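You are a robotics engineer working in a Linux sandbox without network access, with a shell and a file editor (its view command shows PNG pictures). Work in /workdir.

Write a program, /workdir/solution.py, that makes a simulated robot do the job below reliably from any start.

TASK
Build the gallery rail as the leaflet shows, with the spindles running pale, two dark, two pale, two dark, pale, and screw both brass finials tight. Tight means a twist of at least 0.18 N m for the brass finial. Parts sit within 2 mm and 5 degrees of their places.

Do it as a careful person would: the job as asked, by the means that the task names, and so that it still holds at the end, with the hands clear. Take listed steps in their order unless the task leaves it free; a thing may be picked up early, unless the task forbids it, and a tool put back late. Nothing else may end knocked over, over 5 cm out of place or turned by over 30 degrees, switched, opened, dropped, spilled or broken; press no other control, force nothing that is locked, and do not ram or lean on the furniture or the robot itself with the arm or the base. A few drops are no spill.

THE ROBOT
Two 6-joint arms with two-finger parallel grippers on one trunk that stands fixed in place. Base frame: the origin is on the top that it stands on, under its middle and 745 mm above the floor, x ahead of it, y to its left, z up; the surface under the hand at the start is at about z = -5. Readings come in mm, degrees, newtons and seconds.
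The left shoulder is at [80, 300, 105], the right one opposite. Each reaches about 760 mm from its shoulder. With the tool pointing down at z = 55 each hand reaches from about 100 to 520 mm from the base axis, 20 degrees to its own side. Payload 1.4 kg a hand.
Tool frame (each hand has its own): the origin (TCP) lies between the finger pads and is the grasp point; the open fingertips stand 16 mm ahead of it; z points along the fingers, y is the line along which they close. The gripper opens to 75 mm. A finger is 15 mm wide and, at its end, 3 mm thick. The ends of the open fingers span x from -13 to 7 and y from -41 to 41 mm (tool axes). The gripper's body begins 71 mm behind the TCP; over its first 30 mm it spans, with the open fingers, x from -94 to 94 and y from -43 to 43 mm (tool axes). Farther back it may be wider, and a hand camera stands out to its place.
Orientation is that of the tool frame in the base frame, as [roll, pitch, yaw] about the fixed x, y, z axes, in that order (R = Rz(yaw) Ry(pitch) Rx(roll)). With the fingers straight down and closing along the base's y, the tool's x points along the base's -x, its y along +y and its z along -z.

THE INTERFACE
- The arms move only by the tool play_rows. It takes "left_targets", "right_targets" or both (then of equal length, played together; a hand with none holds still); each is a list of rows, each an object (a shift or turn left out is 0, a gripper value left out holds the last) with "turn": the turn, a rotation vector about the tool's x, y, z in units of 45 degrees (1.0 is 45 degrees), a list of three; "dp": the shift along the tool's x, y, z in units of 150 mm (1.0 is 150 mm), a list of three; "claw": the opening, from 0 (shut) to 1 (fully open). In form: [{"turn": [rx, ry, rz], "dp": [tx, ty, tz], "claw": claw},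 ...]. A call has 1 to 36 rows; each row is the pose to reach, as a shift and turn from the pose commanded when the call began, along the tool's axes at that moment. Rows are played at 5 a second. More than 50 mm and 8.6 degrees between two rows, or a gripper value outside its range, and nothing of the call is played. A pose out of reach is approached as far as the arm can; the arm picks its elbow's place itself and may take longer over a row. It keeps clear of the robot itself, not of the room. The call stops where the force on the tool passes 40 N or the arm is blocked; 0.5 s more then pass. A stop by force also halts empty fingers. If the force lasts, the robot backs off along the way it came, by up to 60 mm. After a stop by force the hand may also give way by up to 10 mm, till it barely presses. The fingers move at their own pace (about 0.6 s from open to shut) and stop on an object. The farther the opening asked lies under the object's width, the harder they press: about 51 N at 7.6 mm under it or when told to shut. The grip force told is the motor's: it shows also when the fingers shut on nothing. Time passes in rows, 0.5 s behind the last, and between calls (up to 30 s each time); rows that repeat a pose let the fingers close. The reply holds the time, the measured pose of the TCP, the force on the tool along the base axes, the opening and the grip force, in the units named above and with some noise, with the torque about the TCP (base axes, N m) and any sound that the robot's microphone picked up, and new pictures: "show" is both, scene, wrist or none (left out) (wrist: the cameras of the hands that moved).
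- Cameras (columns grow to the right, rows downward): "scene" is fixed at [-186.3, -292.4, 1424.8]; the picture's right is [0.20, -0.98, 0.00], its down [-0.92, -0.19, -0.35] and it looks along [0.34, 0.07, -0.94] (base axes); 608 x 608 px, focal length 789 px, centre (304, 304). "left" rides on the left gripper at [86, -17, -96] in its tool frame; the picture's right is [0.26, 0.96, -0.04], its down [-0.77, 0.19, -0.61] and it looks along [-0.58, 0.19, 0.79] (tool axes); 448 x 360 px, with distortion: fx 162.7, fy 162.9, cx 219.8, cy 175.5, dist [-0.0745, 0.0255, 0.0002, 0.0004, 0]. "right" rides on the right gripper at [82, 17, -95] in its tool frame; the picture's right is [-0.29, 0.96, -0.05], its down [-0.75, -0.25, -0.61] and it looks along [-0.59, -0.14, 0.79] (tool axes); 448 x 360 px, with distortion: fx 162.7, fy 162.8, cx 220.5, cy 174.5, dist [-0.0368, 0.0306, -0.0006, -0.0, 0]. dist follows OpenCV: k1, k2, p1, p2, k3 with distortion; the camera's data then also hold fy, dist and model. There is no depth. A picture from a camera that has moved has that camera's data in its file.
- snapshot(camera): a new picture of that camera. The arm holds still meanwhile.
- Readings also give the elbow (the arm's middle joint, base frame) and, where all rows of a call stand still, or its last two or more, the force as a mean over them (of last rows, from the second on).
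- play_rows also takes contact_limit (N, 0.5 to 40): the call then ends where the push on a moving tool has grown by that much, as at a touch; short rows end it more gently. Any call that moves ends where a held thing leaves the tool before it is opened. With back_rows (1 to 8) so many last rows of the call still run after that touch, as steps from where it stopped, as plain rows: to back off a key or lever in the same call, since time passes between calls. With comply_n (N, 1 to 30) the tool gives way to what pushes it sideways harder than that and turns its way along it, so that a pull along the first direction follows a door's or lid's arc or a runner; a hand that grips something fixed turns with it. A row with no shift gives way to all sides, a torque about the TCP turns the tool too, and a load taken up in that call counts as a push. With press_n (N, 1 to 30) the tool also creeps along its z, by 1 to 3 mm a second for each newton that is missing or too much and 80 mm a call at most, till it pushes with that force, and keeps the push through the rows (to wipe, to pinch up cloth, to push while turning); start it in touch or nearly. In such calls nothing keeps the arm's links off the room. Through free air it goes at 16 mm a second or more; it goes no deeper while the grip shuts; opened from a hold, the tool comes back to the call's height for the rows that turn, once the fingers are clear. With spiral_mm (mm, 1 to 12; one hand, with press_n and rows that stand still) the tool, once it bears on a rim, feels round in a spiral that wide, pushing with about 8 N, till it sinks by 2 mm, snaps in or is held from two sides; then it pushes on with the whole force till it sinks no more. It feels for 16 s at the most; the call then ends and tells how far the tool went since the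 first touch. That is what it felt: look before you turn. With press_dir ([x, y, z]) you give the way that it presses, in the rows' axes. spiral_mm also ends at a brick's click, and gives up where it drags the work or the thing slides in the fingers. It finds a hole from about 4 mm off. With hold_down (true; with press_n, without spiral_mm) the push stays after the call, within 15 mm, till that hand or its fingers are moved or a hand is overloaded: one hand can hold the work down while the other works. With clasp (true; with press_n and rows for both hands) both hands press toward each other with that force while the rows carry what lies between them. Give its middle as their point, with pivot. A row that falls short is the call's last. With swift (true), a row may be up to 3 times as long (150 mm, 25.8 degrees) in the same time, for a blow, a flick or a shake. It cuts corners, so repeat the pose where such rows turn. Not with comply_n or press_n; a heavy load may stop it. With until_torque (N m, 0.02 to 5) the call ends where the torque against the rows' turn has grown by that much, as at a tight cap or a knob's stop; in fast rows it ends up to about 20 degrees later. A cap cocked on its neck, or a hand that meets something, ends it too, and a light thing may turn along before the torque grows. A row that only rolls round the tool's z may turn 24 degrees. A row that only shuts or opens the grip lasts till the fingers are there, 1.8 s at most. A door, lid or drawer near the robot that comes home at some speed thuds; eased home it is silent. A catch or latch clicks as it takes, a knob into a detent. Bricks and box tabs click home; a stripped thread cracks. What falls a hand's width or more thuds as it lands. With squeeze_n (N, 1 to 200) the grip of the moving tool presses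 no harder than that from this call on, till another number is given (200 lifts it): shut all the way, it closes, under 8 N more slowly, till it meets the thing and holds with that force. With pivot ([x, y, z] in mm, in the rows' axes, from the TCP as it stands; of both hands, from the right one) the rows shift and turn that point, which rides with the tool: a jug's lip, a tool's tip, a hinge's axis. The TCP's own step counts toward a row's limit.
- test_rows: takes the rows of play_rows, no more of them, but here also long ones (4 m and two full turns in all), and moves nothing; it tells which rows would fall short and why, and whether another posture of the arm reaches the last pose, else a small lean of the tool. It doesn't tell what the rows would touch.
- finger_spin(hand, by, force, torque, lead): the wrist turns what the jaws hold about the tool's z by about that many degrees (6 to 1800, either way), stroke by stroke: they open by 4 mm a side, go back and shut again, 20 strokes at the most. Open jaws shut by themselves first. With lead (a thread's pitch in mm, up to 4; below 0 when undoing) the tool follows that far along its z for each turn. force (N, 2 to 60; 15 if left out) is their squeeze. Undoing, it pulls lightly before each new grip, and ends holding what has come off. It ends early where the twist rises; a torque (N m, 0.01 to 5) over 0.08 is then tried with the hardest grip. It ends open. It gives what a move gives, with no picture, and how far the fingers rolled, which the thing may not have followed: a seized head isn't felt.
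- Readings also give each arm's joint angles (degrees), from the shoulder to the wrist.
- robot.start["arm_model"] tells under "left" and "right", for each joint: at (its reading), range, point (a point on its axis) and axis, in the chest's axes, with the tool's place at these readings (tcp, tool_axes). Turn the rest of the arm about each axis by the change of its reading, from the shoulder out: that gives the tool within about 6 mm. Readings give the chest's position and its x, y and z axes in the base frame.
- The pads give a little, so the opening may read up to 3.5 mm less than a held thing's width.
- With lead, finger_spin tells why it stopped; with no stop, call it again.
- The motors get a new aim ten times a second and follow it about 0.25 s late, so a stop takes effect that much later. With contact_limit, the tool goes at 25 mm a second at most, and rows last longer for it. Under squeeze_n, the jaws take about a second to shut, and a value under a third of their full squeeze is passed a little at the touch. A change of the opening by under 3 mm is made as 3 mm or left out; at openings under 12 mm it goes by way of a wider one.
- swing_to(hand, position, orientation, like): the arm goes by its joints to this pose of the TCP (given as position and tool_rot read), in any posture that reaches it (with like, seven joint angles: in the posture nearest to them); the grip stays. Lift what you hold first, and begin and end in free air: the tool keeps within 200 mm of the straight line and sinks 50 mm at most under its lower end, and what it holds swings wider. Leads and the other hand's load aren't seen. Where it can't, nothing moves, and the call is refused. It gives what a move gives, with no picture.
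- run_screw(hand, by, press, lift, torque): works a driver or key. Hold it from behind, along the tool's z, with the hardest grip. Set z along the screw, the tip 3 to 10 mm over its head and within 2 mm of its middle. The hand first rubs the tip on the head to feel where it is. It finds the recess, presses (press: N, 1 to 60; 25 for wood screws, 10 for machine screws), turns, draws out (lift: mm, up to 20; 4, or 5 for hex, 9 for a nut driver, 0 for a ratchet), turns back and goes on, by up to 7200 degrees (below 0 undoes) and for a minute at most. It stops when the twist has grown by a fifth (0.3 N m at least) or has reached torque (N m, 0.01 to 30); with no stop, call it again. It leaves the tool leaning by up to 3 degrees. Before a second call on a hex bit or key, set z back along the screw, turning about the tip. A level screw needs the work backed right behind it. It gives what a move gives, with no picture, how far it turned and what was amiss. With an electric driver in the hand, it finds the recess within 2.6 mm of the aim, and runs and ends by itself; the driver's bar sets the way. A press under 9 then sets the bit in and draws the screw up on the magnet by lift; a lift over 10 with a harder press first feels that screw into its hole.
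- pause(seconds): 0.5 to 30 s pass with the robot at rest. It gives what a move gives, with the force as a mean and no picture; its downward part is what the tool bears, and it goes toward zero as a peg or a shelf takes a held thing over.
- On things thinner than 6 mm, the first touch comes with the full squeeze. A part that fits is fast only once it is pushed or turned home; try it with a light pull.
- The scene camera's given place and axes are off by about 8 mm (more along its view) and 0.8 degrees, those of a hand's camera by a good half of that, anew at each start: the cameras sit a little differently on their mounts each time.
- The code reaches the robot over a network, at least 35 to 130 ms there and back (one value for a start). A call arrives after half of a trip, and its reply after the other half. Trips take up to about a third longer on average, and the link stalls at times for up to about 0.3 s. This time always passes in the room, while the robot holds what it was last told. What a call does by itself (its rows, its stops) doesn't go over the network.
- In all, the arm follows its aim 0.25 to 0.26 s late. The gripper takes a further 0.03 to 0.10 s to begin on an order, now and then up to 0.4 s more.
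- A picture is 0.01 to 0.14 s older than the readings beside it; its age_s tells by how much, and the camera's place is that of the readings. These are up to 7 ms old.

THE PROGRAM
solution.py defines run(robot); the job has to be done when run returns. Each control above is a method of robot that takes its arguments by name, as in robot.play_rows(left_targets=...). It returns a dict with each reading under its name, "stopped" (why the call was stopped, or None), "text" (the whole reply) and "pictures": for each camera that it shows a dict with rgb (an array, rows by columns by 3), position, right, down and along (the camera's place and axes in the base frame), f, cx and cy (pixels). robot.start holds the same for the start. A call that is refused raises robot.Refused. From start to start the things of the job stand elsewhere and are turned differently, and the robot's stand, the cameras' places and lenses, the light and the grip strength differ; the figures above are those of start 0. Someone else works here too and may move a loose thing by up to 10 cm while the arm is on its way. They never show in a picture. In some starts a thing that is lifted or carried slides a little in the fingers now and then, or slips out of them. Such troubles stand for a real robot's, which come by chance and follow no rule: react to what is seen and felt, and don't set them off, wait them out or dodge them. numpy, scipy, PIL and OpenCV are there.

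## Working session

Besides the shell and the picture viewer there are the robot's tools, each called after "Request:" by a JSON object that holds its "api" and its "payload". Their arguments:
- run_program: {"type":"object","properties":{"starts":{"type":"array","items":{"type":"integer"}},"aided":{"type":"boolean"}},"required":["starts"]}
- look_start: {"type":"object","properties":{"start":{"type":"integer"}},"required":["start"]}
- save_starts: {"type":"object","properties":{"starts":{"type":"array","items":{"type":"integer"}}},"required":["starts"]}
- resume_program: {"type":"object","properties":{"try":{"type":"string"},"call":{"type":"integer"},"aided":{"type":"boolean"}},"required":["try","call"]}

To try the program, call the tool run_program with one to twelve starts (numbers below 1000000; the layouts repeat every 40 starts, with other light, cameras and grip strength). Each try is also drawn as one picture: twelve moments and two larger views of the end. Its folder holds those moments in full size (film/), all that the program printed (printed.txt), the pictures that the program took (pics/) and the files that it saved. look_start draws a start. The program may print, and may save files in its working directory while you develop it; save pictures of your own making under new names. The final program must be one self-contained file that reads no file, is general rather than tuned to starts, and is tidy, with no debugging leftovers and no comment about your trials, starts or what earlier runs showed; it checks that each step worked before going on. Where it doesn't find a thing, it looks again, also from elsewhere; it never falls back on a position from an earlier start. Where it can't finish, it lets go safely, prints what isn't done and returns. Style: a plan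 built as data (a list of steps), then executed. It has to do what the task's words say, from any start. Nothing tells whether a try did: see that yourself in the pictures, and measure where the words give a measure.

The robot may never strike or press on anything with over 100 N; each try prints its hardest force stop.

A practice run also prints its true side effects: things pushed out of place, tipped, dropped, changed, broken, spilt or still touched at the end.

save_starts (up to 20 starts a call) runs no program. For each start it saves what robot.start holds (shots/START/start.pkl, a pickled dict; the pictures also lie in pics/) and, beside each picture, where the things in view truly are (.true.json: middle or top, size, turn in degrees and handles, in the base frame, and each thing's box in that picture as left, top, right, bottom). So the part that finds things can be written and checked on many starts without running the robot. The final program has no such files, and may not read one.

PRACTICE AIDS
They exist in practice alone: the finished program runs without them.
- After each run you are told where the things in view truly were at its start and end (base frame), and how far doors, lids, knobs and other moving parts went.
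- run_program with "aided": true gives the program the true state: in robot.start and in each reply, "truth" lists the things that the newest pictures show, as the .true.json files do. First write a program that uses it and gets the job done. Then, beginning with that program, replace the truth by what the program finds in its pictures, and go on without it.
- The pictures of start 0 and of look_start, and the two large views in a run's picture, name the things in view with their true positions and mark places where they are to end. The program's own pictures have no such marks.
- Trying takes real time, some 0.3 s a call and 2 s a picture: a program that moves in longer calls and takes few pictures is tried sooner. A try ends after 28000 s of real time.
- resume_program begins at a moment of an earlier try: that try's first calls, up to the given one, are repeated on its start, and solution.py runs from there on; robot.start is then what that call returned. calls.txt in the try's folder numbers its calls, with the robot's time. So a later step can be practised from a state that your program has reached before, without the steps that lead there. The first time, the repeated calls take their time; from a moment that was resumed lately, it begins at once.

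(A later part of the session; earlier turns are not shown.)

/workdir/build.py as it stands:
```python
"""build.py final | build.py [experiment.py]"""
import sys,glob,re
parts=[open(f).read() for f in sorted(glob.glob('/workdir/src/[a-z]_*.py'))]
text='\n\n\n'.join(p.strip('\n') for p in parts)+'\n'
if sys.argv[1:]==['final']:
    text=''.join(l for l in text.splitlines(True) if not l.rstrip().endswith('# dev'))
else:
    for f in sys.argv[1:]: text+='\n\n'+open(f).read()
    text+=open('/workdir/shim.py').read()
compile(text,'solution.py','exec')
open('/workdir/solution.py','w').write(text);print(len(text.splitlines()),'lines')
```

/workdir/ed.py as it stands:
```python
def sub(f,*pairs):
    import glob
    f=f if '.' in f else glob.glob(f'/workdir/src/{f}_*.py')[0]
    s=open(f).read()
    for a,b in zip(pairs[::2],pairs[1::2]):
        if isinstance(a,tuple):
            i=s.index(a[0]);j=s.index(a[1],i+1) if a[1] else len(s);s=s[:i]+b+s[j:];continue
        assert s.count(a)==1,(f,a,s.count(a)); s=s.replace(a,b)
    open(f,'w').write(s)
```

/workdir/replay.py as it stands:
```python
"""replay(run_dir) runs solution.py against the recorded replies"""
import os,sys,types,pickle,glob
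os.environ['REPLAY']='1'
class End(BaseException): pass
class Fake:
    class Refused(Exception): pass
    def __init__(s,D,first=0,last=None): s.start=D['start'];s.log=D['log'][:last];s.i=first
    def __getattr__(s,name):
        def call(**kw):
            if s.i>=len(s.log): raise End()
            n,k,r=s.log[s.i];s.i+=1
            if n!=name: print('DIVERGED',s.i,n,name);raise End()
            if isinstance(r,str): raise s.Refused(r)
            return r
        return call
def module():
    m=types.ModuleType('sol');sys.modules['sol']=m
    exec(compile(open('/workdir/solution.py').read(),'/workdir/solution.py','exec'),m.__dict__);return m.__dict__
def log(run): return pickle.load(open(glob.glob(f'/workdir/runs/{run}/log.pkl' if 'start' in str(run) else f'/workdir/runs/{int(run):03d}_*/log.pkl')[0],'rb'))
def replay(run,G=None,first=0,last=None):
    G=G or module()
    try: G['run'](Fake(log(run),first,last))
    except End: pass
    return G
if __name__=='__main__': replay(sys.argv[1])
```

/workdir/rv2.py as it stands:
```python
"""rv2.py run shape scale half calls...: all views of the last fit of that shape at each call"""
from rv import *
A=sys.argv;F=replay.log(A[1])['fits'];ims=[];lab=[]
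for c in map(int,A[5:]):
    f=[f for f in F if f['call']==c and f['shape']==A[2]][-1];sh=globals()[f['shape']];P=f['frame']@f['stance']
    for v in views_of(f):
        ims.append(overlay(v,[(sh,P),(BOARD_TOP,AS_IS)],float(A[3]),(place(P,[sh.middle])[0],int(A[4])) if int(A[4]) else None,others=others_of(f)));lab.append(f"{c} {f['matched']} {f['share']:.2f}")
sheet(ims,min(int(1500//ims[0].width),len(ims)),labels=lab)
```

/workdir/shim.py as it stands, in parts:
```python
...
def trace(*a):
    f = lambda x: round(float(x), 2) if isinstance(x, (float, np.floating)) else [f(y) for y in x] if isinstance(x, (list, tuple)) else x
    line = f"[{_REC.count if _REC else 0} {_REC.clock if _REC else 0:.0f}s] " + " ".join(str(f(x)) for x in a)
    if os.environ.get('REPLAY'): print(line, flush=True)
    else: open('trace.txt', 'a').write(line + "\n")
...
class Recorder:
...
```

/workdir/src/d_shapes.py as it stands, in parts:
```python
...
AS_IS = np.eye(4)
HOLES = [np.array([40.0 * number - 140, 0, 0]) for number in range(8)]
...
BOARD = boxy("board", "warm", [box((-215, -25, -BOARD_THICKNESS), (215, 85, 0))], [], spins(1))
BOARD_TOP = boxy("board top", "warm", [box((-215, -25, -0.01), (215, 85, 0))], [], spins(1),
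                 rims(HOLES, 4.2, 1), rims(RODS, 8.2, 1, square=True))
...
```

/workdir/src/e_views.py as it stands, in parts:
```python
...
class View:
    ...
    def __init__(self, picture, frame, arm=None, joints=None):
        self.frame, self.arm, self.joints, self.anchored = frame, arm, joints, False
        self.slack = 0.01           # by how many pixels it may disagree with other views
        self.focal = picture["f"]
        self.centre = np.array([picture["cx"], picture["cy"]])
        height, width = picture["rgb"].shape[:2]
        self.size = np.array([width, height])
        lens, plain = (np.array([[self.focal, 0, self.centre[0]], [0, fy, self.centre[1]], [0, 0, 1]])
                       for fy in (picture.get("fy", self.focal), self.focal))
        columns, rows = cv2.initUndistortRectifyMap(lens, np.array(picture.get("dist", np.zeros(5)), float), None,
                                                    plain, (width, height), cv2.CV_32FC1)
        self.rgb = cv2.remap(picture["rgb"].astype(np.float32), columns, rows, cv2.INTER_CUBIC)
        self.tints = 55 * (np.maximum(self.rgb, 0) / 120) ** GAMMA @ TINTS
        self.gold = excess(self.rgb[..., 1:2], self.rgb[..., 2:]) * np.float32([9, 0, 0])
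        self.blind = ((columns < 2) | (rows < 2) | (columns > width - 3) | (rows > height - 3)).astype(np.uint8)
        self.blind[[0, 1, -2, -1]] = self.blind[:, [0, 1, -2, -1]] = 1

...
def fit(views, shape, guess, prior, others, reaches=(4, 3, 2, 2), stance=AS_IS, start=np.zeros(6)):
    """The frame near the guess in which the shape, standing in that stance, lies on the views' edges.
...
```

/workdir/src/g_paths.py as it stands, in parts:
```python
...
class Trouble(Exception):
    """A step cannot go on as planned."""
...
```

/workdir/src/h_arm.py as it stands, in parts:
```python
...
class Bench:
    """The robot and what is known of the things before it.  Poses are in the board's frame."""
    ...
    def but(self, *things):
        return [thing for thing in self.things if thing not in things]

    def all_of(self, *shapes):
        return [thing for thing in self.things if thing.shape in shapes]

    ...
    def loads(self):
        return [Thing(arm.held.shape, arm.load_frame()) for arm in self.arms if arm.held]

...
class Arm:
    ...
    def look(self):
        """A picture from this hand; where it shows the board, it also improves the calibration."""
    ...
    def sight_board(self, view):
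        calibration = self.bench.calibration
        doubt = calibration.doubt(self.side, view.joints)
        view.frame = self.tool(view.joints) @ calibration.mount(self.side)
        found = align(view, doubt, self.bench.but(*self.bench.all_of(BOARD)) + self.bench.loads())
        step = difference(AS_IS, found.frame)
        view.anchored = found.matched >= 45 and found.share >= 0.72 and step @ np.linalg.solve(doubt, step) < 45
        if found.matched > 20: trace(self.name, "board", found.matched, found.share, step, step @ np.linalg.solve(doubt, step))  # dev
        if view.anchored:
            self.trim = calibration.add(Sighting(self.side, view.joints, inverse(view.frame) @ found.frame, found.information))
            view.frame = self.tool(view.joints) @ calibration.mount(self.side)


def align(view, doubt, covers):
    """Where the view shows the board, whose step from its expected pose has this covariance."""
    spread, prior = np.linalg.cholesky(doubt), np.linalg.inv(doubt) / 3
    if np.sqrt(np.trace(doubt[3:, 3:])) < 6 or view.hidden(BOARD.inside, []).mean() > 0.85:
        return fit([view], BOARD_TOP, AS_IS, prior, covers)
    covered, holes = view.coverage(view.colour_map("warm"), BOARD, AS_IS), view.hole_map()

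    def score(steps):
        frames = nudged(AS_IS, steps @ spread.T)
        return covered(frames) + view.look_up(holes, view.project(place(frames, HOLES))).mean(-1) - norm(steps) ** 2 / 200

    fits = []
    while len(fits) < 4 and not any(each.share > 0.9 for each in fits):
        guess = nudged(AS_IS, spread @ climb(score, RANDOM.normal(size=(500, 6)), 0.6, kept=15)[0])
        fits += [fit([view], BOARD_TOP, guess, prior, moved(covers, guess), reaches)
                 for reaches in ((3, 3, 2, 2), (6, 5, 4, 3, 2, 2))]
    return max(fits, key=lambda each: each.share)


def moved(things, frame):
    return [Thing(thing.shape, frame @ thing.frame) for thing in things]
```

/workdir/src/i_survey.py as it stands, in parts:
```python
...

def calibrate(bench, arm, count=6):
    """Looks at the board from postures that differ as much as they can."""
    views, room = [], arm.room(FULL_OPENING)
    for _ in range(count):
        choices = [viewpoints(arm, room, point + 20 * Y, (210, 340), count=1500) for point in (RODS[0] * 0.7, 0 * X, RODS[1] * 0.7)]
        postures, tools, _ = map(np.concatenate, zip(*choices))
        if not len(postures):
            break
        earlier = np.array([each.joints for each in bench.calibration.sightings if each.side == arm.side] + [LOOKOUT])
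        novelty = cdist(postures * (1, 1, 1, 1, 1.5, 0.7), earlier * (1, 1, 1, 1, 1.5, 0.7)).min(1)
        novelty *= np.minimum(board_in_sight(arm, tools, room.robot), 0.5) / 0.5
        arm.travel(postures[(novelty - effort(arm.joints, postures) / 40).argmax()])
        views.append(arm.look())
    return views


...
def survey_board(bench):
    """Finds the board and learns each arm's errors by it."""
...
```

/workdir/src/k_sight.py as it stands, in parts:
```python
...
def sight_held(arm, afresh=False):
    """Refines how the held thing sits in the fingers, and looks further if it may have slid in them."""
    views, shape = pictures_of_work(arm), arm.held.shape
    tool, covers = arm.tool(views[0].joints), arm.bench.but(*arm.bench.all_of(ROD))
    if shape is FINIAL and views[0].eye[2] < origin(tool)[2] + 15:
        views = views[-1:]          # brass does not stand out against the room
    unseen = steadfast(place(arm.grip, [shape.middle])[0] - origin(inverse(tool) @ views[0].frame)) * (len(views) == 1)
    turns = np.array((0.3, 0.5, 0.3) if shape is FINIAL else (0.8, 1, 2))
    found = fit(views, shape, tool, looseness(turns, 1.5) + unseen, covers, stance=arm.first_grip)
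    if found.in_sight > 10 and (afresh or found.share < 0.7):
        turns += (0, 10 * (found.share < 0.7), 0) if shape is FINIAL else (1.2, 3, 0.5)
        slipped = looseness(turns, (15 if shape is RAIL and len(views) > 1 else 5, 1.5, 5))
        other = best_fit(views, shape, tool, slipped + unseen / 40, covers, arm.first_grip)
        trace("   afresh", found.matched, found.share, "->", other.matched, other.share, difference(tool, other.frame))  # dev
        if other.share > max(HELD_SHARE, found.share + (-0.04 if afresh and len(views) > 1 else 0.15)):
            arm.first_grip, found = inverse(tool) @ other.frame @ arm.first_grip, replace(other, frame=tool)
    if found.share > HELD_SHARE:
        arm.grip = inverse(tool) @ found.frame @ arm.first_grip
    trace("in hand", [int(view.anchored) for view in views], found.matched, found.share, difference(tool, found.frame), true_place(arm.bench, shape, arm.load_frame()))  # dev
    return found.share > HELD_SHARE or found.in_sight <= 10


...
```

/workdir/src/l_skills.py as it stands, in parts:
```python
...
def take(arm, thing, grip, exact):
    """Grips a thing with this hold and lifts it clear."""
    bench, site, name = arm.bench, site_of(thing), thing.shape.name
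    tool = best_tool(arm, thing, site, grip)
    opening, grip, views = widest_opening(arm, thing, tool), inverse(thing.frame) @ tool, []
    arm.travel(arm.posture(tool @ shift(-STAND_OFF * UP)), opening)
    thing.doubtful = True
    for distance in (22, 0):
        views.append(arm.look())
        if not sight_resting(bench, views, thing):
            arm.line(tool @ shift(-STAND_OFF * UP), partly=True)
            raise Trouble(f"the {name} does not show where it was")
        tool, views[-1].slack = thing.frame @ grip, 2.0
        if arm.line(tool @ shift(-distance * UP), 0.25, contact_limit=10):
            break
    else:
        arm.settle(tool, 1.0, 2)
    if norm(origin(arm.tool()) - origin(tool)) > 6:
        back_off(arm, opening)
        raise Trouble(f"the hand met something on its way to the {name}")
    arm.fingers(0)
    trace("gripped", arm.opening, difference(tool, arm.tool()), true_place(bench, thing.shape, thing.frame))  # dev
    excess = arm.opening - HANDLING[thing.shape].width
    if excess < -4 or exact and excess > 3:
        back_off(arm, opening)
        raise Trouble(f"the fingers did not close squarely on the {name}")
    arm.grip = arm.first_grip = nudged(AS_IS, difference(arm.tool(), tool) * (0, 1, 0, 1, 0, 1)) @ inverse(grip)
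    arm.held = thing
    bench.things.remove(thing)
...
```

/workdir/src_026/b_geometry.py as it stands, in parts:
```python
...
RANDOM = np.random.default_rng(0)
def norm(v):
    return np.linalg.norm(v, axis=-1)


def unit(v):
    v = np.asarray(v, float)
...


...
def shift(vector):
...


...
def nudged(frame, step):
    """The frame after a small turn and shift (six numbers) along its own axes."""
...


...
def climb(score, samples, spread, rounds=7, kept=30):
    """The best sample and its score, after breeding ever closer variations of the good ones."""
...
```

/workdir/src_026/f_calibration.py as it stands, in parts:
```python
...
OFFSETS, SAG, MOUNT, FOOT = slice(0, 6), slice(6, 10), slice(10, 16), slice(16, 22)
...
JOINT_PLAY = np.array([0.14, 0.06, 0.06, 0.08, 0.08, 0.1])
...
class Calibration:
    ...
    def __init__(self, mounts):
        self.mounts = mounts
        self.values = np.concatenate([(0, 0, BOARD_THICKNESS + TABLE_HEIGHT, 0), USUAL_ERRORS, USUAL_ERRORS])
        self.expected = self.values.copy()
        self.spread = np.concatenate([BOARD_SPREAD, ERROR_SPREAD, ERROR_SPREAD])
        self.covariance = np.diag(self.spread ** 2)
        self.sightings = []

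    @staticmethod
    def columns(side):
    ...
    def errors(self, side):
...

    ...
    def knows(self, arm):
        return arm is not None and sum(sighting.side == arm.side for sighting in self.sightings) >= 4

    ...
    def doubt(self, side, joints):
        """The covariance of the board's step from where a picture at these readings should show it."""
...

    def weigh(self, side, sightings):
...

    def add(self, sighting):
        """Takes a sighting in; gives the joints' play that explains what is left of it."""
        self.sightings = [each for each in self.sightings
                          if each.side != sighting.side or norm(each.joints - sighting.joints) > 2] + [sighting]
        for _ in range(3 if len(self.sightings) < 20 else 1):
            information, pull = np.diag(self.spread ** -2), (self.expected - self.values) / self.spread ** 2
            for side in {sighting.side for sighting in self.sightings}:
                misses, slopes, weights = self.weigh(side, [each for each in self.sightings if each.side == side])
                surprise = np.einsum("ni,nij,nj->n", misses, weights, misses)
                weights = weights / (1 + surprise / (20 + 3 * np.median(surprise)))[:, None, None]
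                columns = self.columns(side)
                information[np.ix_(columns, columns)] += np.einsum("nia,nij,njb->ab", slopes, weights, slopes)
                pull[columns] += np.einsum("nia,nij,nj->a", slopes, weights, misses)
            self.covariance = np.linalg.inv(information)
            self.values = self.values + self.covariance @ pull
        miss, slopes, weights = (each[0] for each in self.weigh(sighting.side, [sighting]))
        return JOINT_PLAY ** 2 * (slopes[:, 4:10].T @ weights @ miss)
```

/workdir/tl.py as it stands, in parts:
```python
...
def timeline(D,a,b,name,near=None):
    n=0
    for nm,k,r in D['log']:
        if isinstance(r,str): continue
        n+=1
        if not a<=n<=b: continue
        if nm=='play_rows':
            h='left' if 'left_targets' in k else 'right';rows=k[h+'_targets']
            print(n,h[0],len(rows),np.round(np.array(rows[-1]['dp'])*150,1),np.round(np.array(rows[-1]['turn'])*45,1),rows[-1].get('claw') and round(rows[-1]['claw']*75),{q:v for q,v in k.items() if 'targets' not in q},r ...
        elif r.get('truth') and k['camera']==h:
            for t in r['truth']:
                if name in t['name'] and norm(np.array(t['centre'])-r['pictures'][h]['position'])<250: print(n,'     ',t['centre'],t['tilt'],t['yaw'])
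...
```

```bash
cd /workdir && for s in 1 5 20 31; do echo == $s; ./tr 033_start$s 0 2000 'found|sketch post|lay the fin|hunted|route (fin|post|rail)' ; done; ./tr 033_start16 40 106 . | head -20; NOT="t board" ./tr 033_start16 55 86 '\?|cand' | head -50
```

```text
== 1
43 sketch post block 8.3 [301.26 -538.02 -1.4]
47 found rail [343.6 -227.27 6.61] 1.0 T[5.5 -3.6 -0.6]0
52 found spindle block [395.87 134.41 10.7] 1.0 T[5.7 4.3 -0.7]0
56 found post [133.02 -188.57 37.2] 1.0 T[2.2 -3.7 -1.2]0
61 found post [422.59 -486.86 37.1] 1.0 T[7.6 -7.3 -1.2]0
65 found finial [216.14 -391.94 11.7] 0.0 T[3.5 -7.6 -0.8]90
69 found finial [171.18 -475.42 11.8] 0.0 T[0.6 -5.2 -0.8]90
74 STATE lay the finials within reach
74 route post 2.46 left 2 direct
115 route post 20.68 right 3 [-271.88 -68.8 -28.]
131 route post 12.03 left 18 direct
396 route rail 4.07 right 2 direct
459 hunted rail [-0.6 1.08 -19.43] T[3.9 -2.1 -0.8]0
459 route finial 3.04 right 1 direct
== 5
42 sketch post block 7.58 [248.85 -637.4 3.1]
46 found rail [435.61 -184.85 10.9] 1.0 T[0.6 4.5 -2.9]0
51 found spindle block [361.7 115.43 14.53] 1.0 T[-0.7 8.3 -2.5]0
55 found post [155.21 -255.45 40.6] 1.0 T[-2.8 2.4 -2.7]0
60 found finial [201.25 -351.63 15.0] 0.0 T[-1.6 -0.5 -2.1]90
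64 found finial [150.15 -612.54 15.1] 0.0 T[-0.1 -3.2 -2.1]90
68 found post [90.33 -473.99 40.6] 1.0 T[-4.9 -1. -2.7]0
73 STATE lay the finials within reach
73 route post 3.78 left 0 direct
142 route post 2.1 right 3 direct
419 route rail 3.96 right 2 direct
437 found rail [436.79 -184.61 10.3] 1.0 T[1.8 4.5 -2.4]0
437 hunted rail [-2.46 2.85 -30.8] T[1.8 4.5 -2.4]0
437 route rail 5.11 right 1 direct
479 route finial 3.44 right 6 direct
497 found finial [153.11 -613.49 15.4] 0.0 T[-0.2 -2.2 -3.4]90
497 hunted finial [-2.09 4.1 -26.71] T[-0.2 -2.2 -3.4]90
497 route finial 4.26 right 1 direct
== 20
42 sketch post block 5.55 [332.27 -463.4 -1.5]
46 found rail [381.27 -47.74 5.9] 1.0 T[11.7 13.4 -1.9]0
53 found spindle block [401.74 265.43 9.9] 1.0 T[-18.7 -4.2 -1.9]0
64 found finial [439.48 -326.76 10.9] 0.0 T[16.3 1. -2.]90
68 found finial [151.78 -135.64 10.8] 0.0 T[3.7 12.1 -1.8]90
72 found post [40.8 -130.26 9.94] 0.0 T[-1.9 10.3 -1.9]90
76 found post [262.44 -529.19 36.6] 1.0 T[4.5 -10.6 -1.7]0
91 STATE lay the finials within reach
91 route post 2.01 right 2 direct
== 31
42 sketch post block 13.35 [608.9 -403.16 -5.6]
46 found rail [467.6 -94. 2.33] 1.0 T[6.4 -6.4 -0.3]0
50 found spindle block [239.67 185.23 5.9] 1.0 T[5.5 -1.7 0.]0
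54 found post [413.71 -304.63 32.4] 1.0 T[3.2 -9.1 -0.4]0
58 found finial [722.78 -298.5 6.78] 0.0 T[5.1 -14.7 0.2]90
62 found finial [386.27 -533.59 6.8] 0.0 T[-3.4 -10.6 0.1]90
66 found post [423.96 -471.95 32.5] 1.0 T[1.3 -7.7 -0.5]0
70 STATE lay the finials within reach
70 route post 1.47 right 3 direct
229 found post [445.85 -136.93 6.1] 0.0 T[11.4 11.5 23.9]101
229 hunted post [168.08 69.43 -28.] T[11.4 11.5 23.9]101
229 route post 1.82 right 3 direct
43 calibration [335.74 -269.82 21.2 -83.8] [7, 9]
43 sketch leaflet 7.43 [529.07 -253.3 -6.7]
43 sketch post block 7.33 [519.87 -573.4 -6.7]
43 STATE find the board
43 candidate rail 7.96 [466.35 -276.6 -6.7]
47 found rail [465.26 -237.26 0.7] 1.0 T[22.4 -4.7 1.2]0
47 candidate spindle block 5.04 [192.97 82.9 -7.2]
52 found spindle block [196.37 48.17 4.7] 1.0 T[-19.1 -1.3 1.2]0
52 candidate finial 3.91 [297.61 -263.6 -7.2]
56 found finial [296.4 -281.92 5.73] 0.0 T[-19.5 -4.3 1.3]90
56 candidate finial 3.65 [338.56 -518.5 -7.2]
61 found finial [344. -515.82 5.67] 0.0 T[19.7 -5.2 1.3]90
61 candidate post 3.77 [366.92 -571.5 -7.3]
65 found post [371.79 -572.21 31.1] 1.0 T[18.9 -8.9 1.8]0
65 candidate post 0.89 [519.86 -51.8 -7.3]
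71 candidate post 0.98 [-100.89 147.8 -7.3]
75 candidate post 1.57 [-121.68 258.0 -7.3]
79 candidate post 1.9 [-102.79 83.85 -7.3]
105 STATE TROUBLE a post is still missing
105 candidate post 0.8 [-94.83 3.99 -6.4]
56 ? post 0 0 2.0 [[17, 0.46], [22, 0.34]] 4.1 0.86
56 ? post 0 180 2.0 [[24, 0.4], [19, 0.47]] 7.73 0.86
56 ? post 1 0 1.19 [[17, 0.19], [14, 0.2]] 2.8 0.48
56 ? post 1 30 1.19 [[25, 0.3], [21, 0.32]] 5.6 0.55
56 ? post 1 60 1.19 [[20, 0.26], [17, 0.2]] 7.8 0.48
56 ? post -1 0 0.62 [[22, 0.31], [11, 0.1]] 6.6 0.32
56 ? post -1 30 0.62 [[24, 0.34], [15, 0.1]] 6.5 0.36
56 ? post -1 60 0.62 [[19, 0.25], [14, 0.1]] 3.2 0.35
56 ? finial 0 0 2.0 [[18, 0.67], [14, 0.27]] 10.1 0.87
56 ? finial 0 30 2.0 [[17, 0.65], [11, 0.3]] 7.13 0.89
56 ? finial 0 60 2.0 [[15, 0.58], [7, 0.14]] 11.1 0.72
56 ? finial 0 90 2.0 [[20, 0.77], [18, 0.33]] 11.5 0.94
56 ? finial 0 120 2.0 [[24, 0.69], [21, 0.38]] 11.2 0.92
56 ? finial 0 150 2.0 [[26, 0.7], [20, 0.38]] 9.15 0.95
56 ? finial 0 180 2.0 [[18, 0.45], [19, 0.37]] 6.5 0.85
56 ? finial 0 210 2.0 [[13, 0.34], [9, 0.18]] 6.9 0.67
56 ? finial 0 240 2.0 [[12, 0.32], [8, 0.14]] 12.7 0.58
56 ? finial 0 270 2.0 [[26, 0.49], [12, 0.34]] 2.9 0.89
56 ? finial 0 300 2.0 [[31, 0.89], [30, 0.6]] 0.91 1.23
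56 ? finial 0 330 2.0 [[29, 0.85], [30, 0.59]] 1.0 1.21
56 ? finial 1 0 2.0 [[22, 0.55], [14, 0.32]] 6.0 0.87
56 ? finial -1 0 2.0 [[28, 0.8], [22, 0.49]] 6.14 1.08
56 candidate finial 3.65 [338.56 -518.5 -7.2]
61 ? post 0 0 1.93 [[23, 0.53], [12, 0.2]] 6.6 0.82
61 ? post 0 180 1.93 [[18, 0.36], [18, 0.3]] 3.6 0.8
61 ? post -1 0 1.79 [[51, 0.73], [52, 0.6]] 8.6 1.07
61 ? post -1 30 1.79 [[51, 0.73], [51, 0.6]] 10.4 1.05
61 ? post -1 60 1.79 [[56, 0.74], [51, 0.7]] 8.4 1.09
61 ? post 1 0 1.28 [[14, 0.19], [7, 0.1]] 10.7 0.34
61 ? post 1 30 1.28 [[17, 0.22], [13, 0.1]] 15.1 0.37
61 ? post 1 60 1.28 [[22, 0.31], [20, 0.2]] 19.7 0.41
61 ? finial 0 0 2.0 [[37, 0.86], [32, 0.8]] 4.29 1.29
61 ? finial 0 30 2.0 [[37, 0.86], [33, 0.82]] 4.2 1.3
61 ? finial 0 60 2.0 [[22, 0.5], [19, 0.45]] 3.03 0.95
61 ? finial 0 90 2.0 [[23, 0.53], [17, 0.34]] 1.5 0.92
61 ? finial 0 120 2.0 [[17, 0.38], [14, 0.33]] 9.7 0.75
61 ? finial 0 150 2.0 [[23, 0.57], [15, 0.33]] 4.8 0.91
61 ? finial 0 180 2.0 [[28, 0.7], [15, 0.35]] 11.01 0.91
61 ? finial 0 210 2.0 [[16, 0.36], [16, 0.36]] 2.0 0.84
61 ? finial 0 240 2.0 [[19, 0.4], [11, 0.25]] 5.88 0.76
61 ? finial 0 270 2.0 [[19, 0.5], [17, 0.38]] 2.2 0.92
61 ? finial 0 300 2.0 [[25, 0.6], [24, 0.59]] 2.49 1.07
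61 ? finial 0 330 2.0 [[27, 0.68], [26, 0.6]] 2.46 1.12
61 ? finial 1 0 2.0 [[21, 0.58], [17, 0.41]] 8.6 0.91
61 ? finial -1 0 2.0 [[22, 0.54], [18, 0.49]] 2.7 0.98
61 candidate post 3.77 [366.92 -571.5 -7.3]
65 ? post 1 0 2.0 [[69, 0.95], [71, 0.85]] 2.0 1.37
65 ? post 1 30 2.0 [[69, 0.95], [71, 0.85]] 2.1 1.37
65 ? post 1 60 2.0 [[73, 0.85], [41, 0.55]] 6.1 1.14
65 ? post -1 0 1.89 [[52, 0.7], [53, 0.6]] 7.48 1.05
```

```bash
cd /workdir && NOT=xxx ./tr 033_start16 0 50 'board'; NOT=xxx ./tr 033_start20 0 50 'board'
```

```text
16 board [327.16 -245.53 23. -82.5] 2.77
16 right board 108 0.78 [-0.23 -0.7 -3.9 44.1 7.2 -5.4] 4.3
16 right board 159 0.83 [-1.77 0.1 0.9 6.0 -6.7 -7.6] 20.73
16 right board 156 0.95 [-0.21 0.7 0.4 0.6 0.5 -4.4] 15.6
16 left board 63 0.9 [-0.9 2.13 0.32 -38.1 5.4 -4.4] 18.3
19 left board 172 1.0 [0.42 -0.05 -1.2 -7.9 -2.2 -16.7] 11.07
21 left board 160 0.99 [-0.91 0.5 -0.3 -8.2 -21.7 -0.5] 22.8
23 left board 215 0.96 [-0.77 -1.5 -0.5 3.1 -7.7 0.4] 20.36
25 left board 140 1.0 [0.09 -0.11 -0.1 -0.6 0.5 1.2] 4.76
27 left board 167 0.98 [0.11 -0.0 -0.1 -2.9 1.6 0.3] 13.59
29 left board 203 0.95 [-0.03 -0.2 0.0 -1.0 2.5 1.3] 13.68
32 right board 135 0.77 [-0.69 0.4 1.1 2.5 -5.8 0.3] 33.41
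34 right board 146 0.8 [0.36 0.4 0.24 2.5 3.3 0.4] 16.69
37 right board 114 0.79 [-0.4 0.44 0.5 6.0 -1.2 -2.7] 43.21
39 right board 102 0.79 [0.18 1.1 0.1 -1.5 -0.5 -0.3] 20.81
41 right board 140 0.91 [-0.18 0.2 0.0 0.7 -0.2 -1.1] 7.25
43 right board 97 0.84 [-0.31 0.4 -0.1 -0.7 -0.8 -3.5] 20.91
43 STATE find the board
45 right board 133 0.89 [0.04 0.0 -0.0 0.6 -0.4 -0.9] 4.16
47 right board 139 0.77 [0.03 0.1 0.1 -0.1 0.1 -0.7] 5.27
50 left board 63 0.66 [0.06 0.1 -0.3 0.2 -1.3 -0.1] 5.26
16 board [280.24 -72.33 23. -89.7] 3.15
16 right board 145 0.88 [-0.25 0.6 -1.2 -0.7 -1.4 6.8] 0.58
16 left board 109 0.89 [6. 3.6 2.55 -19.7 8.4 -9.4] 15.73
16 right board 184 0.87 [-0.34 0.2 -0.0 -3.5 10.3 -0.7] 8.66
16 left board 112 0.9 [-4.69 -5.5 -0.42 28.0 25.8 37.8] 265.7
19 left board 93 0.97 [-3.46 -2.3 -0.3 0.9 4.3 13.2] 35.97
21 left board 134 0.73 [-4.53 -1.9 -1.7 3.0 3.9 -10.0] 158.56
23 left board 154 0.73 [0.37 -2.4 -2.1 0.1 -0.7 -15.9] 93.14
25 left board 178 0.87 [-3.67 -2.1 -1.3 -4.8 3.7 -12.2] 143.65
27 left board 127 0.7 [-4.92 0.76 0.9 4.2 -3.5 4.0] 155.69
29 left board 140 0.75 [-1.72 0.5 0.8 -1.8 12.3 -17.3] 152.37
32 right board 161 1.0 [0.28 1.16 -0.1 2.2 11.6 3.9] 7.73
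34 right board 187 1.0 [0.27 0.37 -0.1 -3. -2.6 -0.5] 5.36
36 right board 180 1.0 [0.05 -0.16 -0.0 0.8 1.8 1.2] 2.14
38 right board 182 1.0 [0.08 0.04 -0.4 2.4 1.2 0.1] 7.85
40 right board 152 1.0 [-0.15 -0.01 -0.3 1.6 1.0 0.0] 6.62
42 right board 125 0.95 [-0.02 -0.0 -0.2 0.6 0.4 0.5] 3.64
42 STATE find the board
44 right board 179 1.0 [0.03 -0.06 0.0 -0.6 -0.4 -0.1] 1.43
46 right board 151 0.97 [0.09 0.0 -0.1 0.5 0.5 1.0] 5.48
49 left board 69 0.43 [-0.45 -3.3 -0.0 -4.1 27.3 30.1] 112.45
```

```bash
cd /workdir && for r in runs/033_* runs/028_* runs/026_*; do for a in left right; do echo -n "$(basename $r) $a: "; awk -v a=$a '{n=substr($1,2)+0} n<=43 && $3==a && $4=="board" {printf "%s%s/%s ", (n==16?"*":""), $5, $6}' $r/trace.txt | sed 's/0\././g'; echo; done; done
```

```text
033_start1 left: *78/.99 *24/1.0 144/.99 152/.98 178/1.0 143/.97 155/1.0 131/.94 
033_start1 right: *107/1.0 *164/1.0 212/.95 161/1.0 164/1.0 162/1.0 154/1.0 104/1.0 
033_start16 left: *63/.9 172/1.0 160/.99 215/.96 140/1.0 167/.98 203/.95 
033_start16 right: *108/.78 *159/.83 *156/.95 135/.77 146/.8 114/.79 102/.79 140/.91 97/.84 
033_start17 left: *190/1.0 *209/.98 *90/1.0 124/.98 172/.96 154/.98 129/.98 143/.99 178/.98 
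033_start17 right: *63/.93 *60/.97 182/1.0 112/.94 156/1.0 176/1.0 171/.99 177/1.0 
033_start20 left: *109/.89 *112/.9 93/.97 134/.73 154/.73 178/.87 127/.7 140/.75 
033_start20 right: *145/.88 *184/.87 161/1.0 187/1.0 180/1.0 182/1.0 152/1.0 125/.95 
033_start3 left: *64/.57 186/1.0 203/1.0 196/.99 181/.91 189/1.0 172/.95 
033_start3 right: *203/1.0 *160/1.0 *65/.98 168/1.0 159/1.0 202/1.0 182/1.0 160/1.0 137/1.0 
033_start31 left: *84/.86 183/1.0 217/1.0 148/1.0 168/1.0 136/.99 196/1.0 
033_start31 right: *170/.92 *170/.97 143/1.0 110/.99 194/1.0 152/.96 112/1.0 179/1.0 
033_start32 left: *54/1.0 156/1.0 158/1.0 165/.99 209/1.0 157/1.0 114/1.0 
033_start32 right: *219/1.0 *194/1.0 *76/1.0 193/1.0 160/1.0 195/.99 183/1.0 139/1.0 163/1.0 
033_start5 left: *40/1.0 *26/.42 142/1.0 134/1.0 143/.89 149/1.0 133/1.0 159/1.0 
033_start5 right: *115/1.0 *209/1.0 *172/1.0 188/1.0 123/1.0 146/1.0 137/1.0 180/1.0 189/1.0 
028_start14 left: *201/.99 *141/1.0 *157/.98 170/.99 150/1.0 132/1.0 122/.98 171/1.0 154/1.0 
028_start14 right: *51/1.0 158/.92 124/.99 147/1.0 184/1.0 142/.98 194/.97 
028_start21 left: *145/1.0 *166/1.0 87/1.0 113/1.0 149/.99 118/1.0 147/1.0 142/1.0 
028_start21 right: *68/1.0 *166/1.0 159/1.0 164/1.0 130/.99 172/1.0 171/1.0 164/.99 
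028_start3 left: *54/.52 182/1.0 186/1.0 199/1.0 184/.99 105/.89 159/.95 
028_start3 right: *203/1.0 *158/1.0 *61/.97 149/1.0 158/1.0 152/.99 177/1.0 180/1.0 168/.99 
028_start7 left: *87/1.0 *82/1.0 141/1.0 159/1.0 172/.98 162/1.0 168/1.0 175/1.0 
028_start7 right: *201/1.0 *190/1.0 *35/1.0 188/1.0 103/.98 149/1.0 202/1.0 186/1.0 195/1.0 
026_start0 left: 40/1.0 181/1.0 183/1.0 208/.99 165/1.0 165/1.0 197/1.0 
026_start0 right: 164/1.0 180/1.0 60/1.0 183/.99 119/1.0 143/.99 124/1.0 133/1.0 139/1.0 147/1.0 
026_start14 left: 193/.97 141/1.0 159/.97 155/1.0 199/1.0 126/1.0 142/.99 135/1.0 153/1.0 
026_start14 right: 54/.98 151/1.0 135/1.0 89/.92 175/.99 186/.98 169/.97 
026_start21 left: 144/1.0 168/1.0 207/1.0 147/1.0 132/1.0 187/1.0 135/1.0 136/1.0 
026_start21 right: 70/1.0 166/1.0 113/.99 162/1.0 185/1.0 135/.97 164/1.0 170/1.0 49/1.0 
026_start9 left: 129/1.0 113/1.0 118/.98 168/.99 175/.98 203/1.0 151/1.0 128/1.0 
026_start9 right: 187/1.0 158/1.0 161/1.0 127/1.0 208/1.0 133/.88 203/1.0 153/.99 103/1.0 
```

```bash
cd /workdir && python - <<'E'
from ed import sub
sub('f',('''    def add(self, sighting):''',None),'''    def solve(self, rounds):
        for _ in range(rounds):
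            information, pull = np.diag(self.spread ** -2), (self.expected - self.values) / self.spread ** 2
            for side in {sighting.side for sighting in self.sightings}:
                misses, slopes, weights = self.weigh(side, [each for each in self.sightings if each.side == side])
                surprise = np.einsum("ni,nij,nj->n", misses, weights, misses)
                weights = weights / (1 + surprise / (20 + 3 * np.median(surprise)))[:, None, None]
                columns = self.columns(side)
                information[np.ix_(columns, columns)] += np.einsum("nia,nij,njb->ab", slopes, weights, slopes)
                pull[columns] += np.einsum("nia,nij,nj->a", slopes, weights, misses)
            self.covariance = np.linalg.inv(information)
            self.values = self.values + self.covariance @ pull

    def add(self, sighting):
        """Takes a sighting in; gives the joints' play that explains what is left of it."""
        self.sightings = [each for each in self.sightings
                          if each.side != sighting.side or norm(each.joints - sighting.joints) > 2] + [sighting]
        self.solve(1 if sighting.side in self.proven else 3)
        miss, slopes, weights = (each[0] for each in self.weigh(sighting.side, [sighting]))
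        return JOINT_PLAY ** 2 * (slopes[:, 4:10].T @ weights @ miss)

    def forget_unproven(self):
        self.sightings = [each for each in self.sightings if each.side in self.proven]
        self.solve(3)
''',"        self.sightings = []\n","        self.sightings = []\n        self.proven = set()         # the sides whose sightings agree with one another\n",
"return arm is not None and sum(sighting.side == arm.side for sighting in self.sightings) >= 4","return arm is not None and arm.side in self.proven")
sub('e',"self.frame, self.arm, self.joints, self.anchored = frame, arm, joints, False\n","self.frame, self.arm, self.joints = frame, arm, joints\n        self.anchored = 0.0         # how much of the board's outline fits, if its pose was set by the board\n")
sub('h','''        view.anchored = found.matched >= 45 and found.share >= 0.72 and step @ np.linalg.solve(doubt, step) < 45
''','''        credible = found.share >= (0.72 if calibration.knows(self) else 0.85) and step @ np.linalg.solve(doubt, step) < 45
        view.anchored = found.share if credible and found.matched >= 45 else 0.0
''',("    fits = []\n    while",'    return max(fits, key=lambda each: each.share)\n'),'''    def fits_from(guess):
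        return [fit([view], BOARD_TOP, guess, prior, moved(covers, guess), reaches)
                for reaches in ((3, 3, 2, 2), (6, 5, 4, 3, 2, 2))]

    fits = []
    while len(fits) < 12 and not any(each.share > 0.95 for each in fits):
        fits += fits_from(nudged(AS_IS, spread @ climb(score, RANDOM.normal(size=(500, 6)), 0.6, kept=15)[0]))
        best = max(fits, key=lambda each: each.share).frame
        fits += fits_from(best @ shift(HOLES[1] - HOLES[0])) + fits_from(best @ shift(HOLES[0] - HOLES[1]))
''')
sub('i','''    """Looks at the board from postures that differ as much as they can."""''','''    """Looks at the board from postures that differ as much as they can, and sees to it that the pictures agree."""''',
'''        views.append(arm.look())
    return views


def refresh''','''        views.append(arm.look())
    for first in range(len(views) + 1):
        if len(views) > 2 and np.sort([view.anchored for view in views])[1:].mean() > 0.93:
            bench.calibration.proven.add(arm.side)
            return views
        bench.calibration.forget_unproven()
        for view in views[first:] + views[:first]:
            arm.trim = np.zeros(6)
            arm.sight_board(view)
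    raise Trouble(f"the {arm.name} hand's pictures of the board do not agree")


def refresh''')
sub('k',"[int(view.anchored) for","[int(view.anchored > 0) for")
E
python build.py; cat > t16.py <<'E'
from dev import *
import replay,sys,time
for run in sys.argv[1:]:
    G=replay.module();globals().update({k:v for k,v in G.items() if k!='__name__' and k!='run'})
    D=replay.log(run);F=replay.Fake(D);R=Recorder(F);G['_REC']=R;out=[]
    G['trace']=lambda *a: out.append(f'{a[0][0]}{a[2]}/{a[3]:.2f}') if a[1:2]==('board',) else None
    G['trace']=lambda *a: out.append(f'{a[0][0]}{a[2]}/{a[3]:.2f}') if isinstance(a[1],str) and a[1]=='board' else None
    def travel(s,*a,**k):
        while F.log[F.i][0]=='play_rows': s.bench.reply=F.log[F.i][2];F.i+=1
        s.trim=np.zeros(6)
    Arm.travel=Arm.park=travel
    t=time.time();b=Bench(R);survey_board(b);print(run,round(time.time()-t),' '.join(out).replace('0.','.'),b.calibration.values[:4].round(1),[b.calibration.errors(s)[FOOT][3:].round(1) for s in (1,-1)])
E
python t16.py 033_start16 033_start20 033_start31 033_start3
```

```text
2309 lines
033_start16 9 r116/.92 r198/.99 r173/1.00 l60/.90 l169/1.00 l160/.99 l207/.96 l141/1.00 l157/.98 l201/.95 r181/.99 r178/1.00 r113/1.00 r121/1.00 r142/1.00 r119/.99 [ 332.  -251.5   22.7  -84.2] [array([0.1, 1.3, 1. ]), array([-0.1, -1.1, -1. ])]Traceback (most recent call last):
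  File "/workdir/t16.py", line 12, in <module>
    t=time.time();b=Bench(R);survey_board(b);print(run,round(time.time()-t),' '.join(out).replace('0.','.'),b.calibration.values[:4].round(1),[b.calibration.errors(s)[FOOT][3:].round(1) for s in (1,-1)])
                             ~~~~~~~~~~~~^^^
  File "/workdir/solution.py", line 1430, in survey_board
    views += calibrate(bench, arm)
             ~~~~~~~~~^^^^^^^^^^^^
  File "/workdir/solution.py", line 1317, in calibrate
    raise Trouble(f"the {arm.name} hand's pictures of the board do not agree")
sol.Trouble: the left hand's pictures of the board do not agree
```

```bash
cd /workdir && python - <<'E'
from ed import sub
sub('t16.py',"b=Bench(R);survey_board(b);print(","b=Bench(R)\n    with suppress(Trouble): survey_board(b)\n    print(")
E
python t16.py 033_start20; python rv2.py 033_start20 BOARD_TOP 1.1 0 19 21 23 25 27 29
```

```text
033_start20 18 r145/.88 l109/.89 r184/.87 l113/.91 l93/.98 l129/.81 l151/.71 l178/.87 l128/.71 l146/.77 l98/1.00 l150/.84 l198/.94 l172/.84 l64/.37 l148/.82 l135/.82 l197/.94 l48/.23 l152/.85 l38/.21 l98/1.00 l197/.94 l50/.24 l152/.85 l33/.19 l98/1.00 l145/.78 l178/.86 l150/.84 l150/.82 l96/.99 l137/.74 l198/.94 l129/.71 l148/.82 l98/1.00 l150/.83 l199/.94 l172/.84 l148/.83 l96/1.00 l150/.83 l199/.94 l173/.85 l65/.37 l97/1.00 l149/.83 l199/.94 l172/.84 l64/.37 l148/.82 [291.9 -69.3  25.1 -91.1] [array([-0.2, -0.1, -0.2]), array([0., 0., 0.])]
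```

View /workdir/v/a.png

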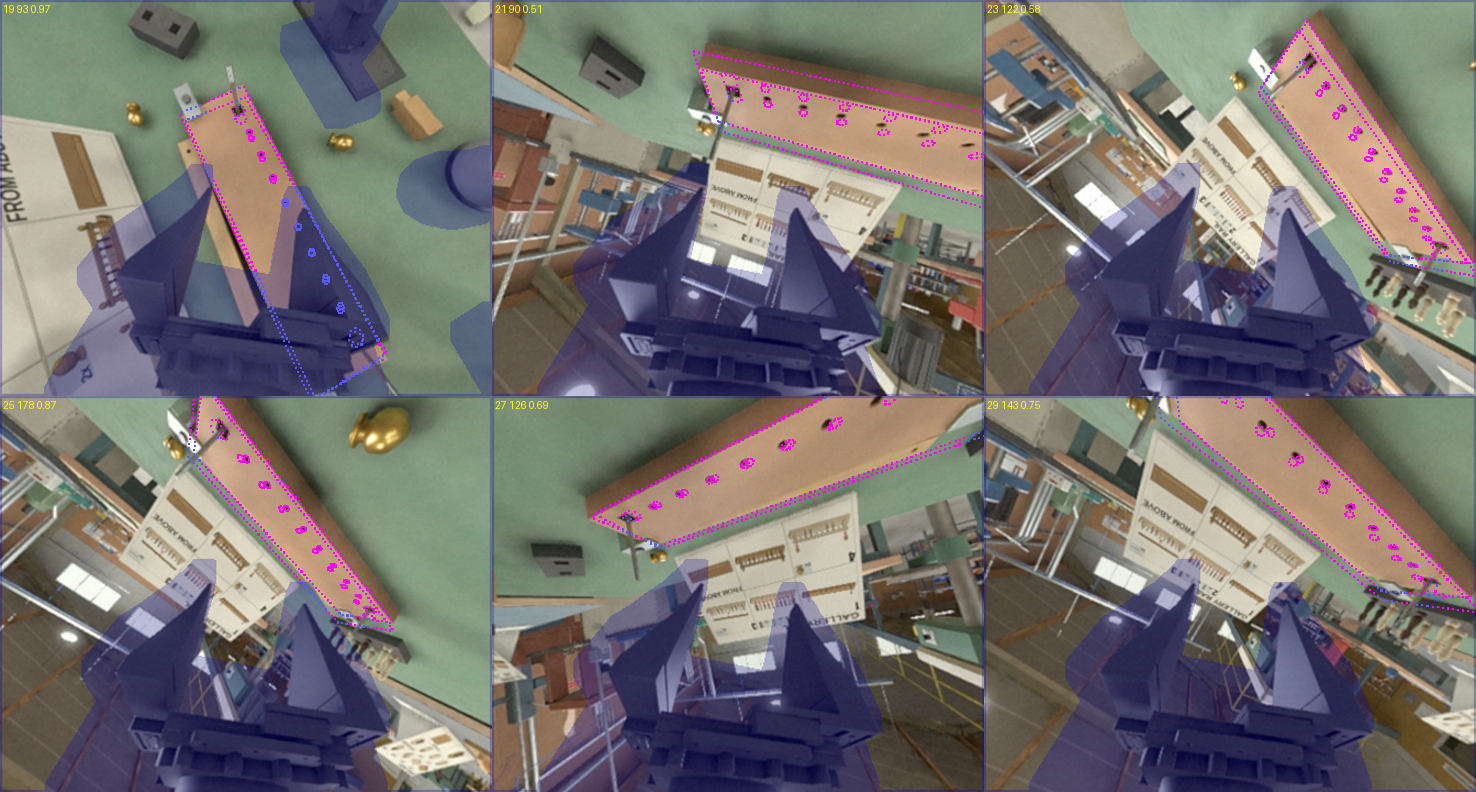

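```bash
cd /workdir && python - <<'E'
from ed import sub
sub('f',('''    def forget_unproven(self):''',None),'''    def rest_on(self, sightings):
        self.sightings = sightings
        self.solve(3)
''')
sub('h','''        credible = found.share >= (0.72 if calibration.knows(self) else 0.85) and step @ np.linalg.solve(doubt, step) < 45
        view.anchored = found.share if credible and found.matched >= 45 else 0.0
''','''        credible = found.matched >= 45 and found.share >= 0.72 and step @ np.linalg.solve(doubt, step) < 45
        view.anchored = found.share * credible
''',
"found = align(view, doubt, self.bench.but(*self.bench.all_of(BOARD)) + self.bench.loads())","covers = self.bench.but(*self.bench.all_of(BOARD)) + self.bench.loads()\n        found = align(view, doubt, covers, widely=not calibration.knows(self))",
"def align(view, doubt, covers):","def align(view, doubt, covers, widely=True):",
"if np.sqrt(np.trace(doubt[3:, 3:])) < 6 or view.hidden","if not widely or view.hidden",
"    fits = []\n    while len(fits) < 12","    fits = fits_from(AS_IS)\n    while len(fits) < 12")
sub('i',('''    for first in range(len(views) + 1):''','def refresh'),'''    return views


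def learn_errors(bench, arm, views):
    """Fits an arm's errors to its pictures of the board, beginning with the one that makes them agree best."""
    calibration, tries = bench.calibration, [(0, [])]
    proven = [sighting for sighting in calibration.sightings if sighting.side in calibration.proven]
    for first in range(len(views)):
        calibration.rest_on(proven)
        for view in views[first:] + views[:first] + views:
            arm.trim = np.zeros(6)
            arm.sight_board(view)
        tries.append((sum(sorted(view.anchored for view in views)[-5:]) / 5, calibration.sightings))
        trace("agreement", tries[-1][0])  # dev
        if tries[-1][0] > 0.94:
            break
    agreement, sightings = max(tries, key=lambda each: each[0])
    calibration.rest_on(sightings if agreement > 0.82 else proven)
    if agreement <= 0.82:
        raise Trouble(f"the {arm.name} hand's pictures of the board do not agree")
    calibration.proven.add(arm.side)


''','''def calibrate(bench, arm, count=6):
    """Looks at the board from postures that differ as much as they can, and sees to it that the pictures agree."""''','''def board_views(bench, arm, count=6):
    """Pictures of the board, rather from above, in postures that differ as much as they can."""''',
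"postures, tools, _ = map(np.concatenate","postures, tools, eyes = map(np.concatenate",
"room.robot), 0.5) / 0.5\n","room.robot), 0.5) / 0.5 * unit(eyes * (0, 1, 1) - 30 * Y)[:, 2]\n",
"        views += calibrate(bench, arm)\n","""        if not bench.calibration.knows(arm):
            close = board_views(bench, arm)
            learn_errors(bench, arm, close)
            views += close
""")
sub('t16.py',"a[1]=='board' else None\n    def","a[1]=='board' else out.append(f'[{a[1]:.2f}]') if a[0]=='agreement' else None\n    def","' '.join(out)","' '.join(x for x in out if len(sys.argv)<3 or x[0]=='[')")
E
python build.py;python t16.py 033_start20;  python t16.py 033_start{16,31,3,5,1}
```

```text
2325 lines
033_start20 48 r145/.88 l109/.89 r184/.87 l113/.91 l93/.98 l129/.81 l151/.71 l179/.87 l128/.71 l146/.77 l98/1.00 l150/.84 l199/.93 l178/.86 l152/.84 l120/.72 l98/1.00 l149/.84 l197/.93 l175/.86 l149/.82 l121/.72 [.37] l134/.83 l199/.94 l180/.88 l123/.71 l140/.80 l93/.99 l96/.98 l137/.84 l199/.94 l180/.88 l117/.68 l139/.79 [.17] l199/.94 l173/.85 l152/.85 l149/.82 l97/1.00 l150/.81 l96/.99 l151/.81 l199/.94 l170/.83 l151/.84 l149/.82 [.89] l175/.86 l151/.85 l149/.82 l97/.99 l152/.82 l199/.94 l95/.99 l150/.81 l198/.94 l173/.85 l150/.84 l149/.83 [.89] l148/.84 l149/.82 l96/.99 l150/.81 l198/.94 l171/.83 l97/1.00 l151/.82 l198/.94 l170/.83 l150/.84 l148/.82 [.89] l151/.83 l97/1.00 l150/.81 l199/.94 l174/.85 l154/.86 l97/1.00 l152/.82 l199/.94 l171/.84 l151/.84 l149/.82 [.89] r136/1.00 r187/1.00 r180/1.00 r180/1.00 r151/1.00 r125/.95 r135/1.00 r186/1.00 r180/1.00 r180/1.00 r151/1.00 r125/.95 r133/1.00 r187/1.00 r178/1.00 r180/1.00 r152/1.00 r125/.95 [1.00] [286.2 -78.3  25.2 -91.8] [array([-0.6, -1.7,  0.5]), array([ 0.5,  1.9, -0.7])]
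033_start16 12 [.99] [1.00] [ 332.2 -251.7   22.2  -84.2] [array([0. , 1.3, 0.5]), array([-0.1, -1.1, -0.4])]
033_start31 10 [1.00] [1.00] [ 355.9 -169.8   22.6  -49. ] [array([ 0.2, -0.1, -0.2]), array([-0.4,  0.1,  0.3])]
033_start3 12 [.98] [1.00] [ 387.  -255.6   29.9  -51.8] [array([ 0.1,  1.9, -0.4]), array([ 0.2, -2.3, -0.2])]
033_start5 11 [1.00] [1.00] [ 258.8 -256.1   30.7  -97.7] [array([ 0.6,  1.5, -1.2]), array([-0.6, -1.6,  0.5])]
033_start1 12 [.99] [1.00] [ 232.3 -155.7   26.2 -100.8] [array([ 0.4, -1. , -1. ]), array([-0.1,  1. ,  0.7])]
```

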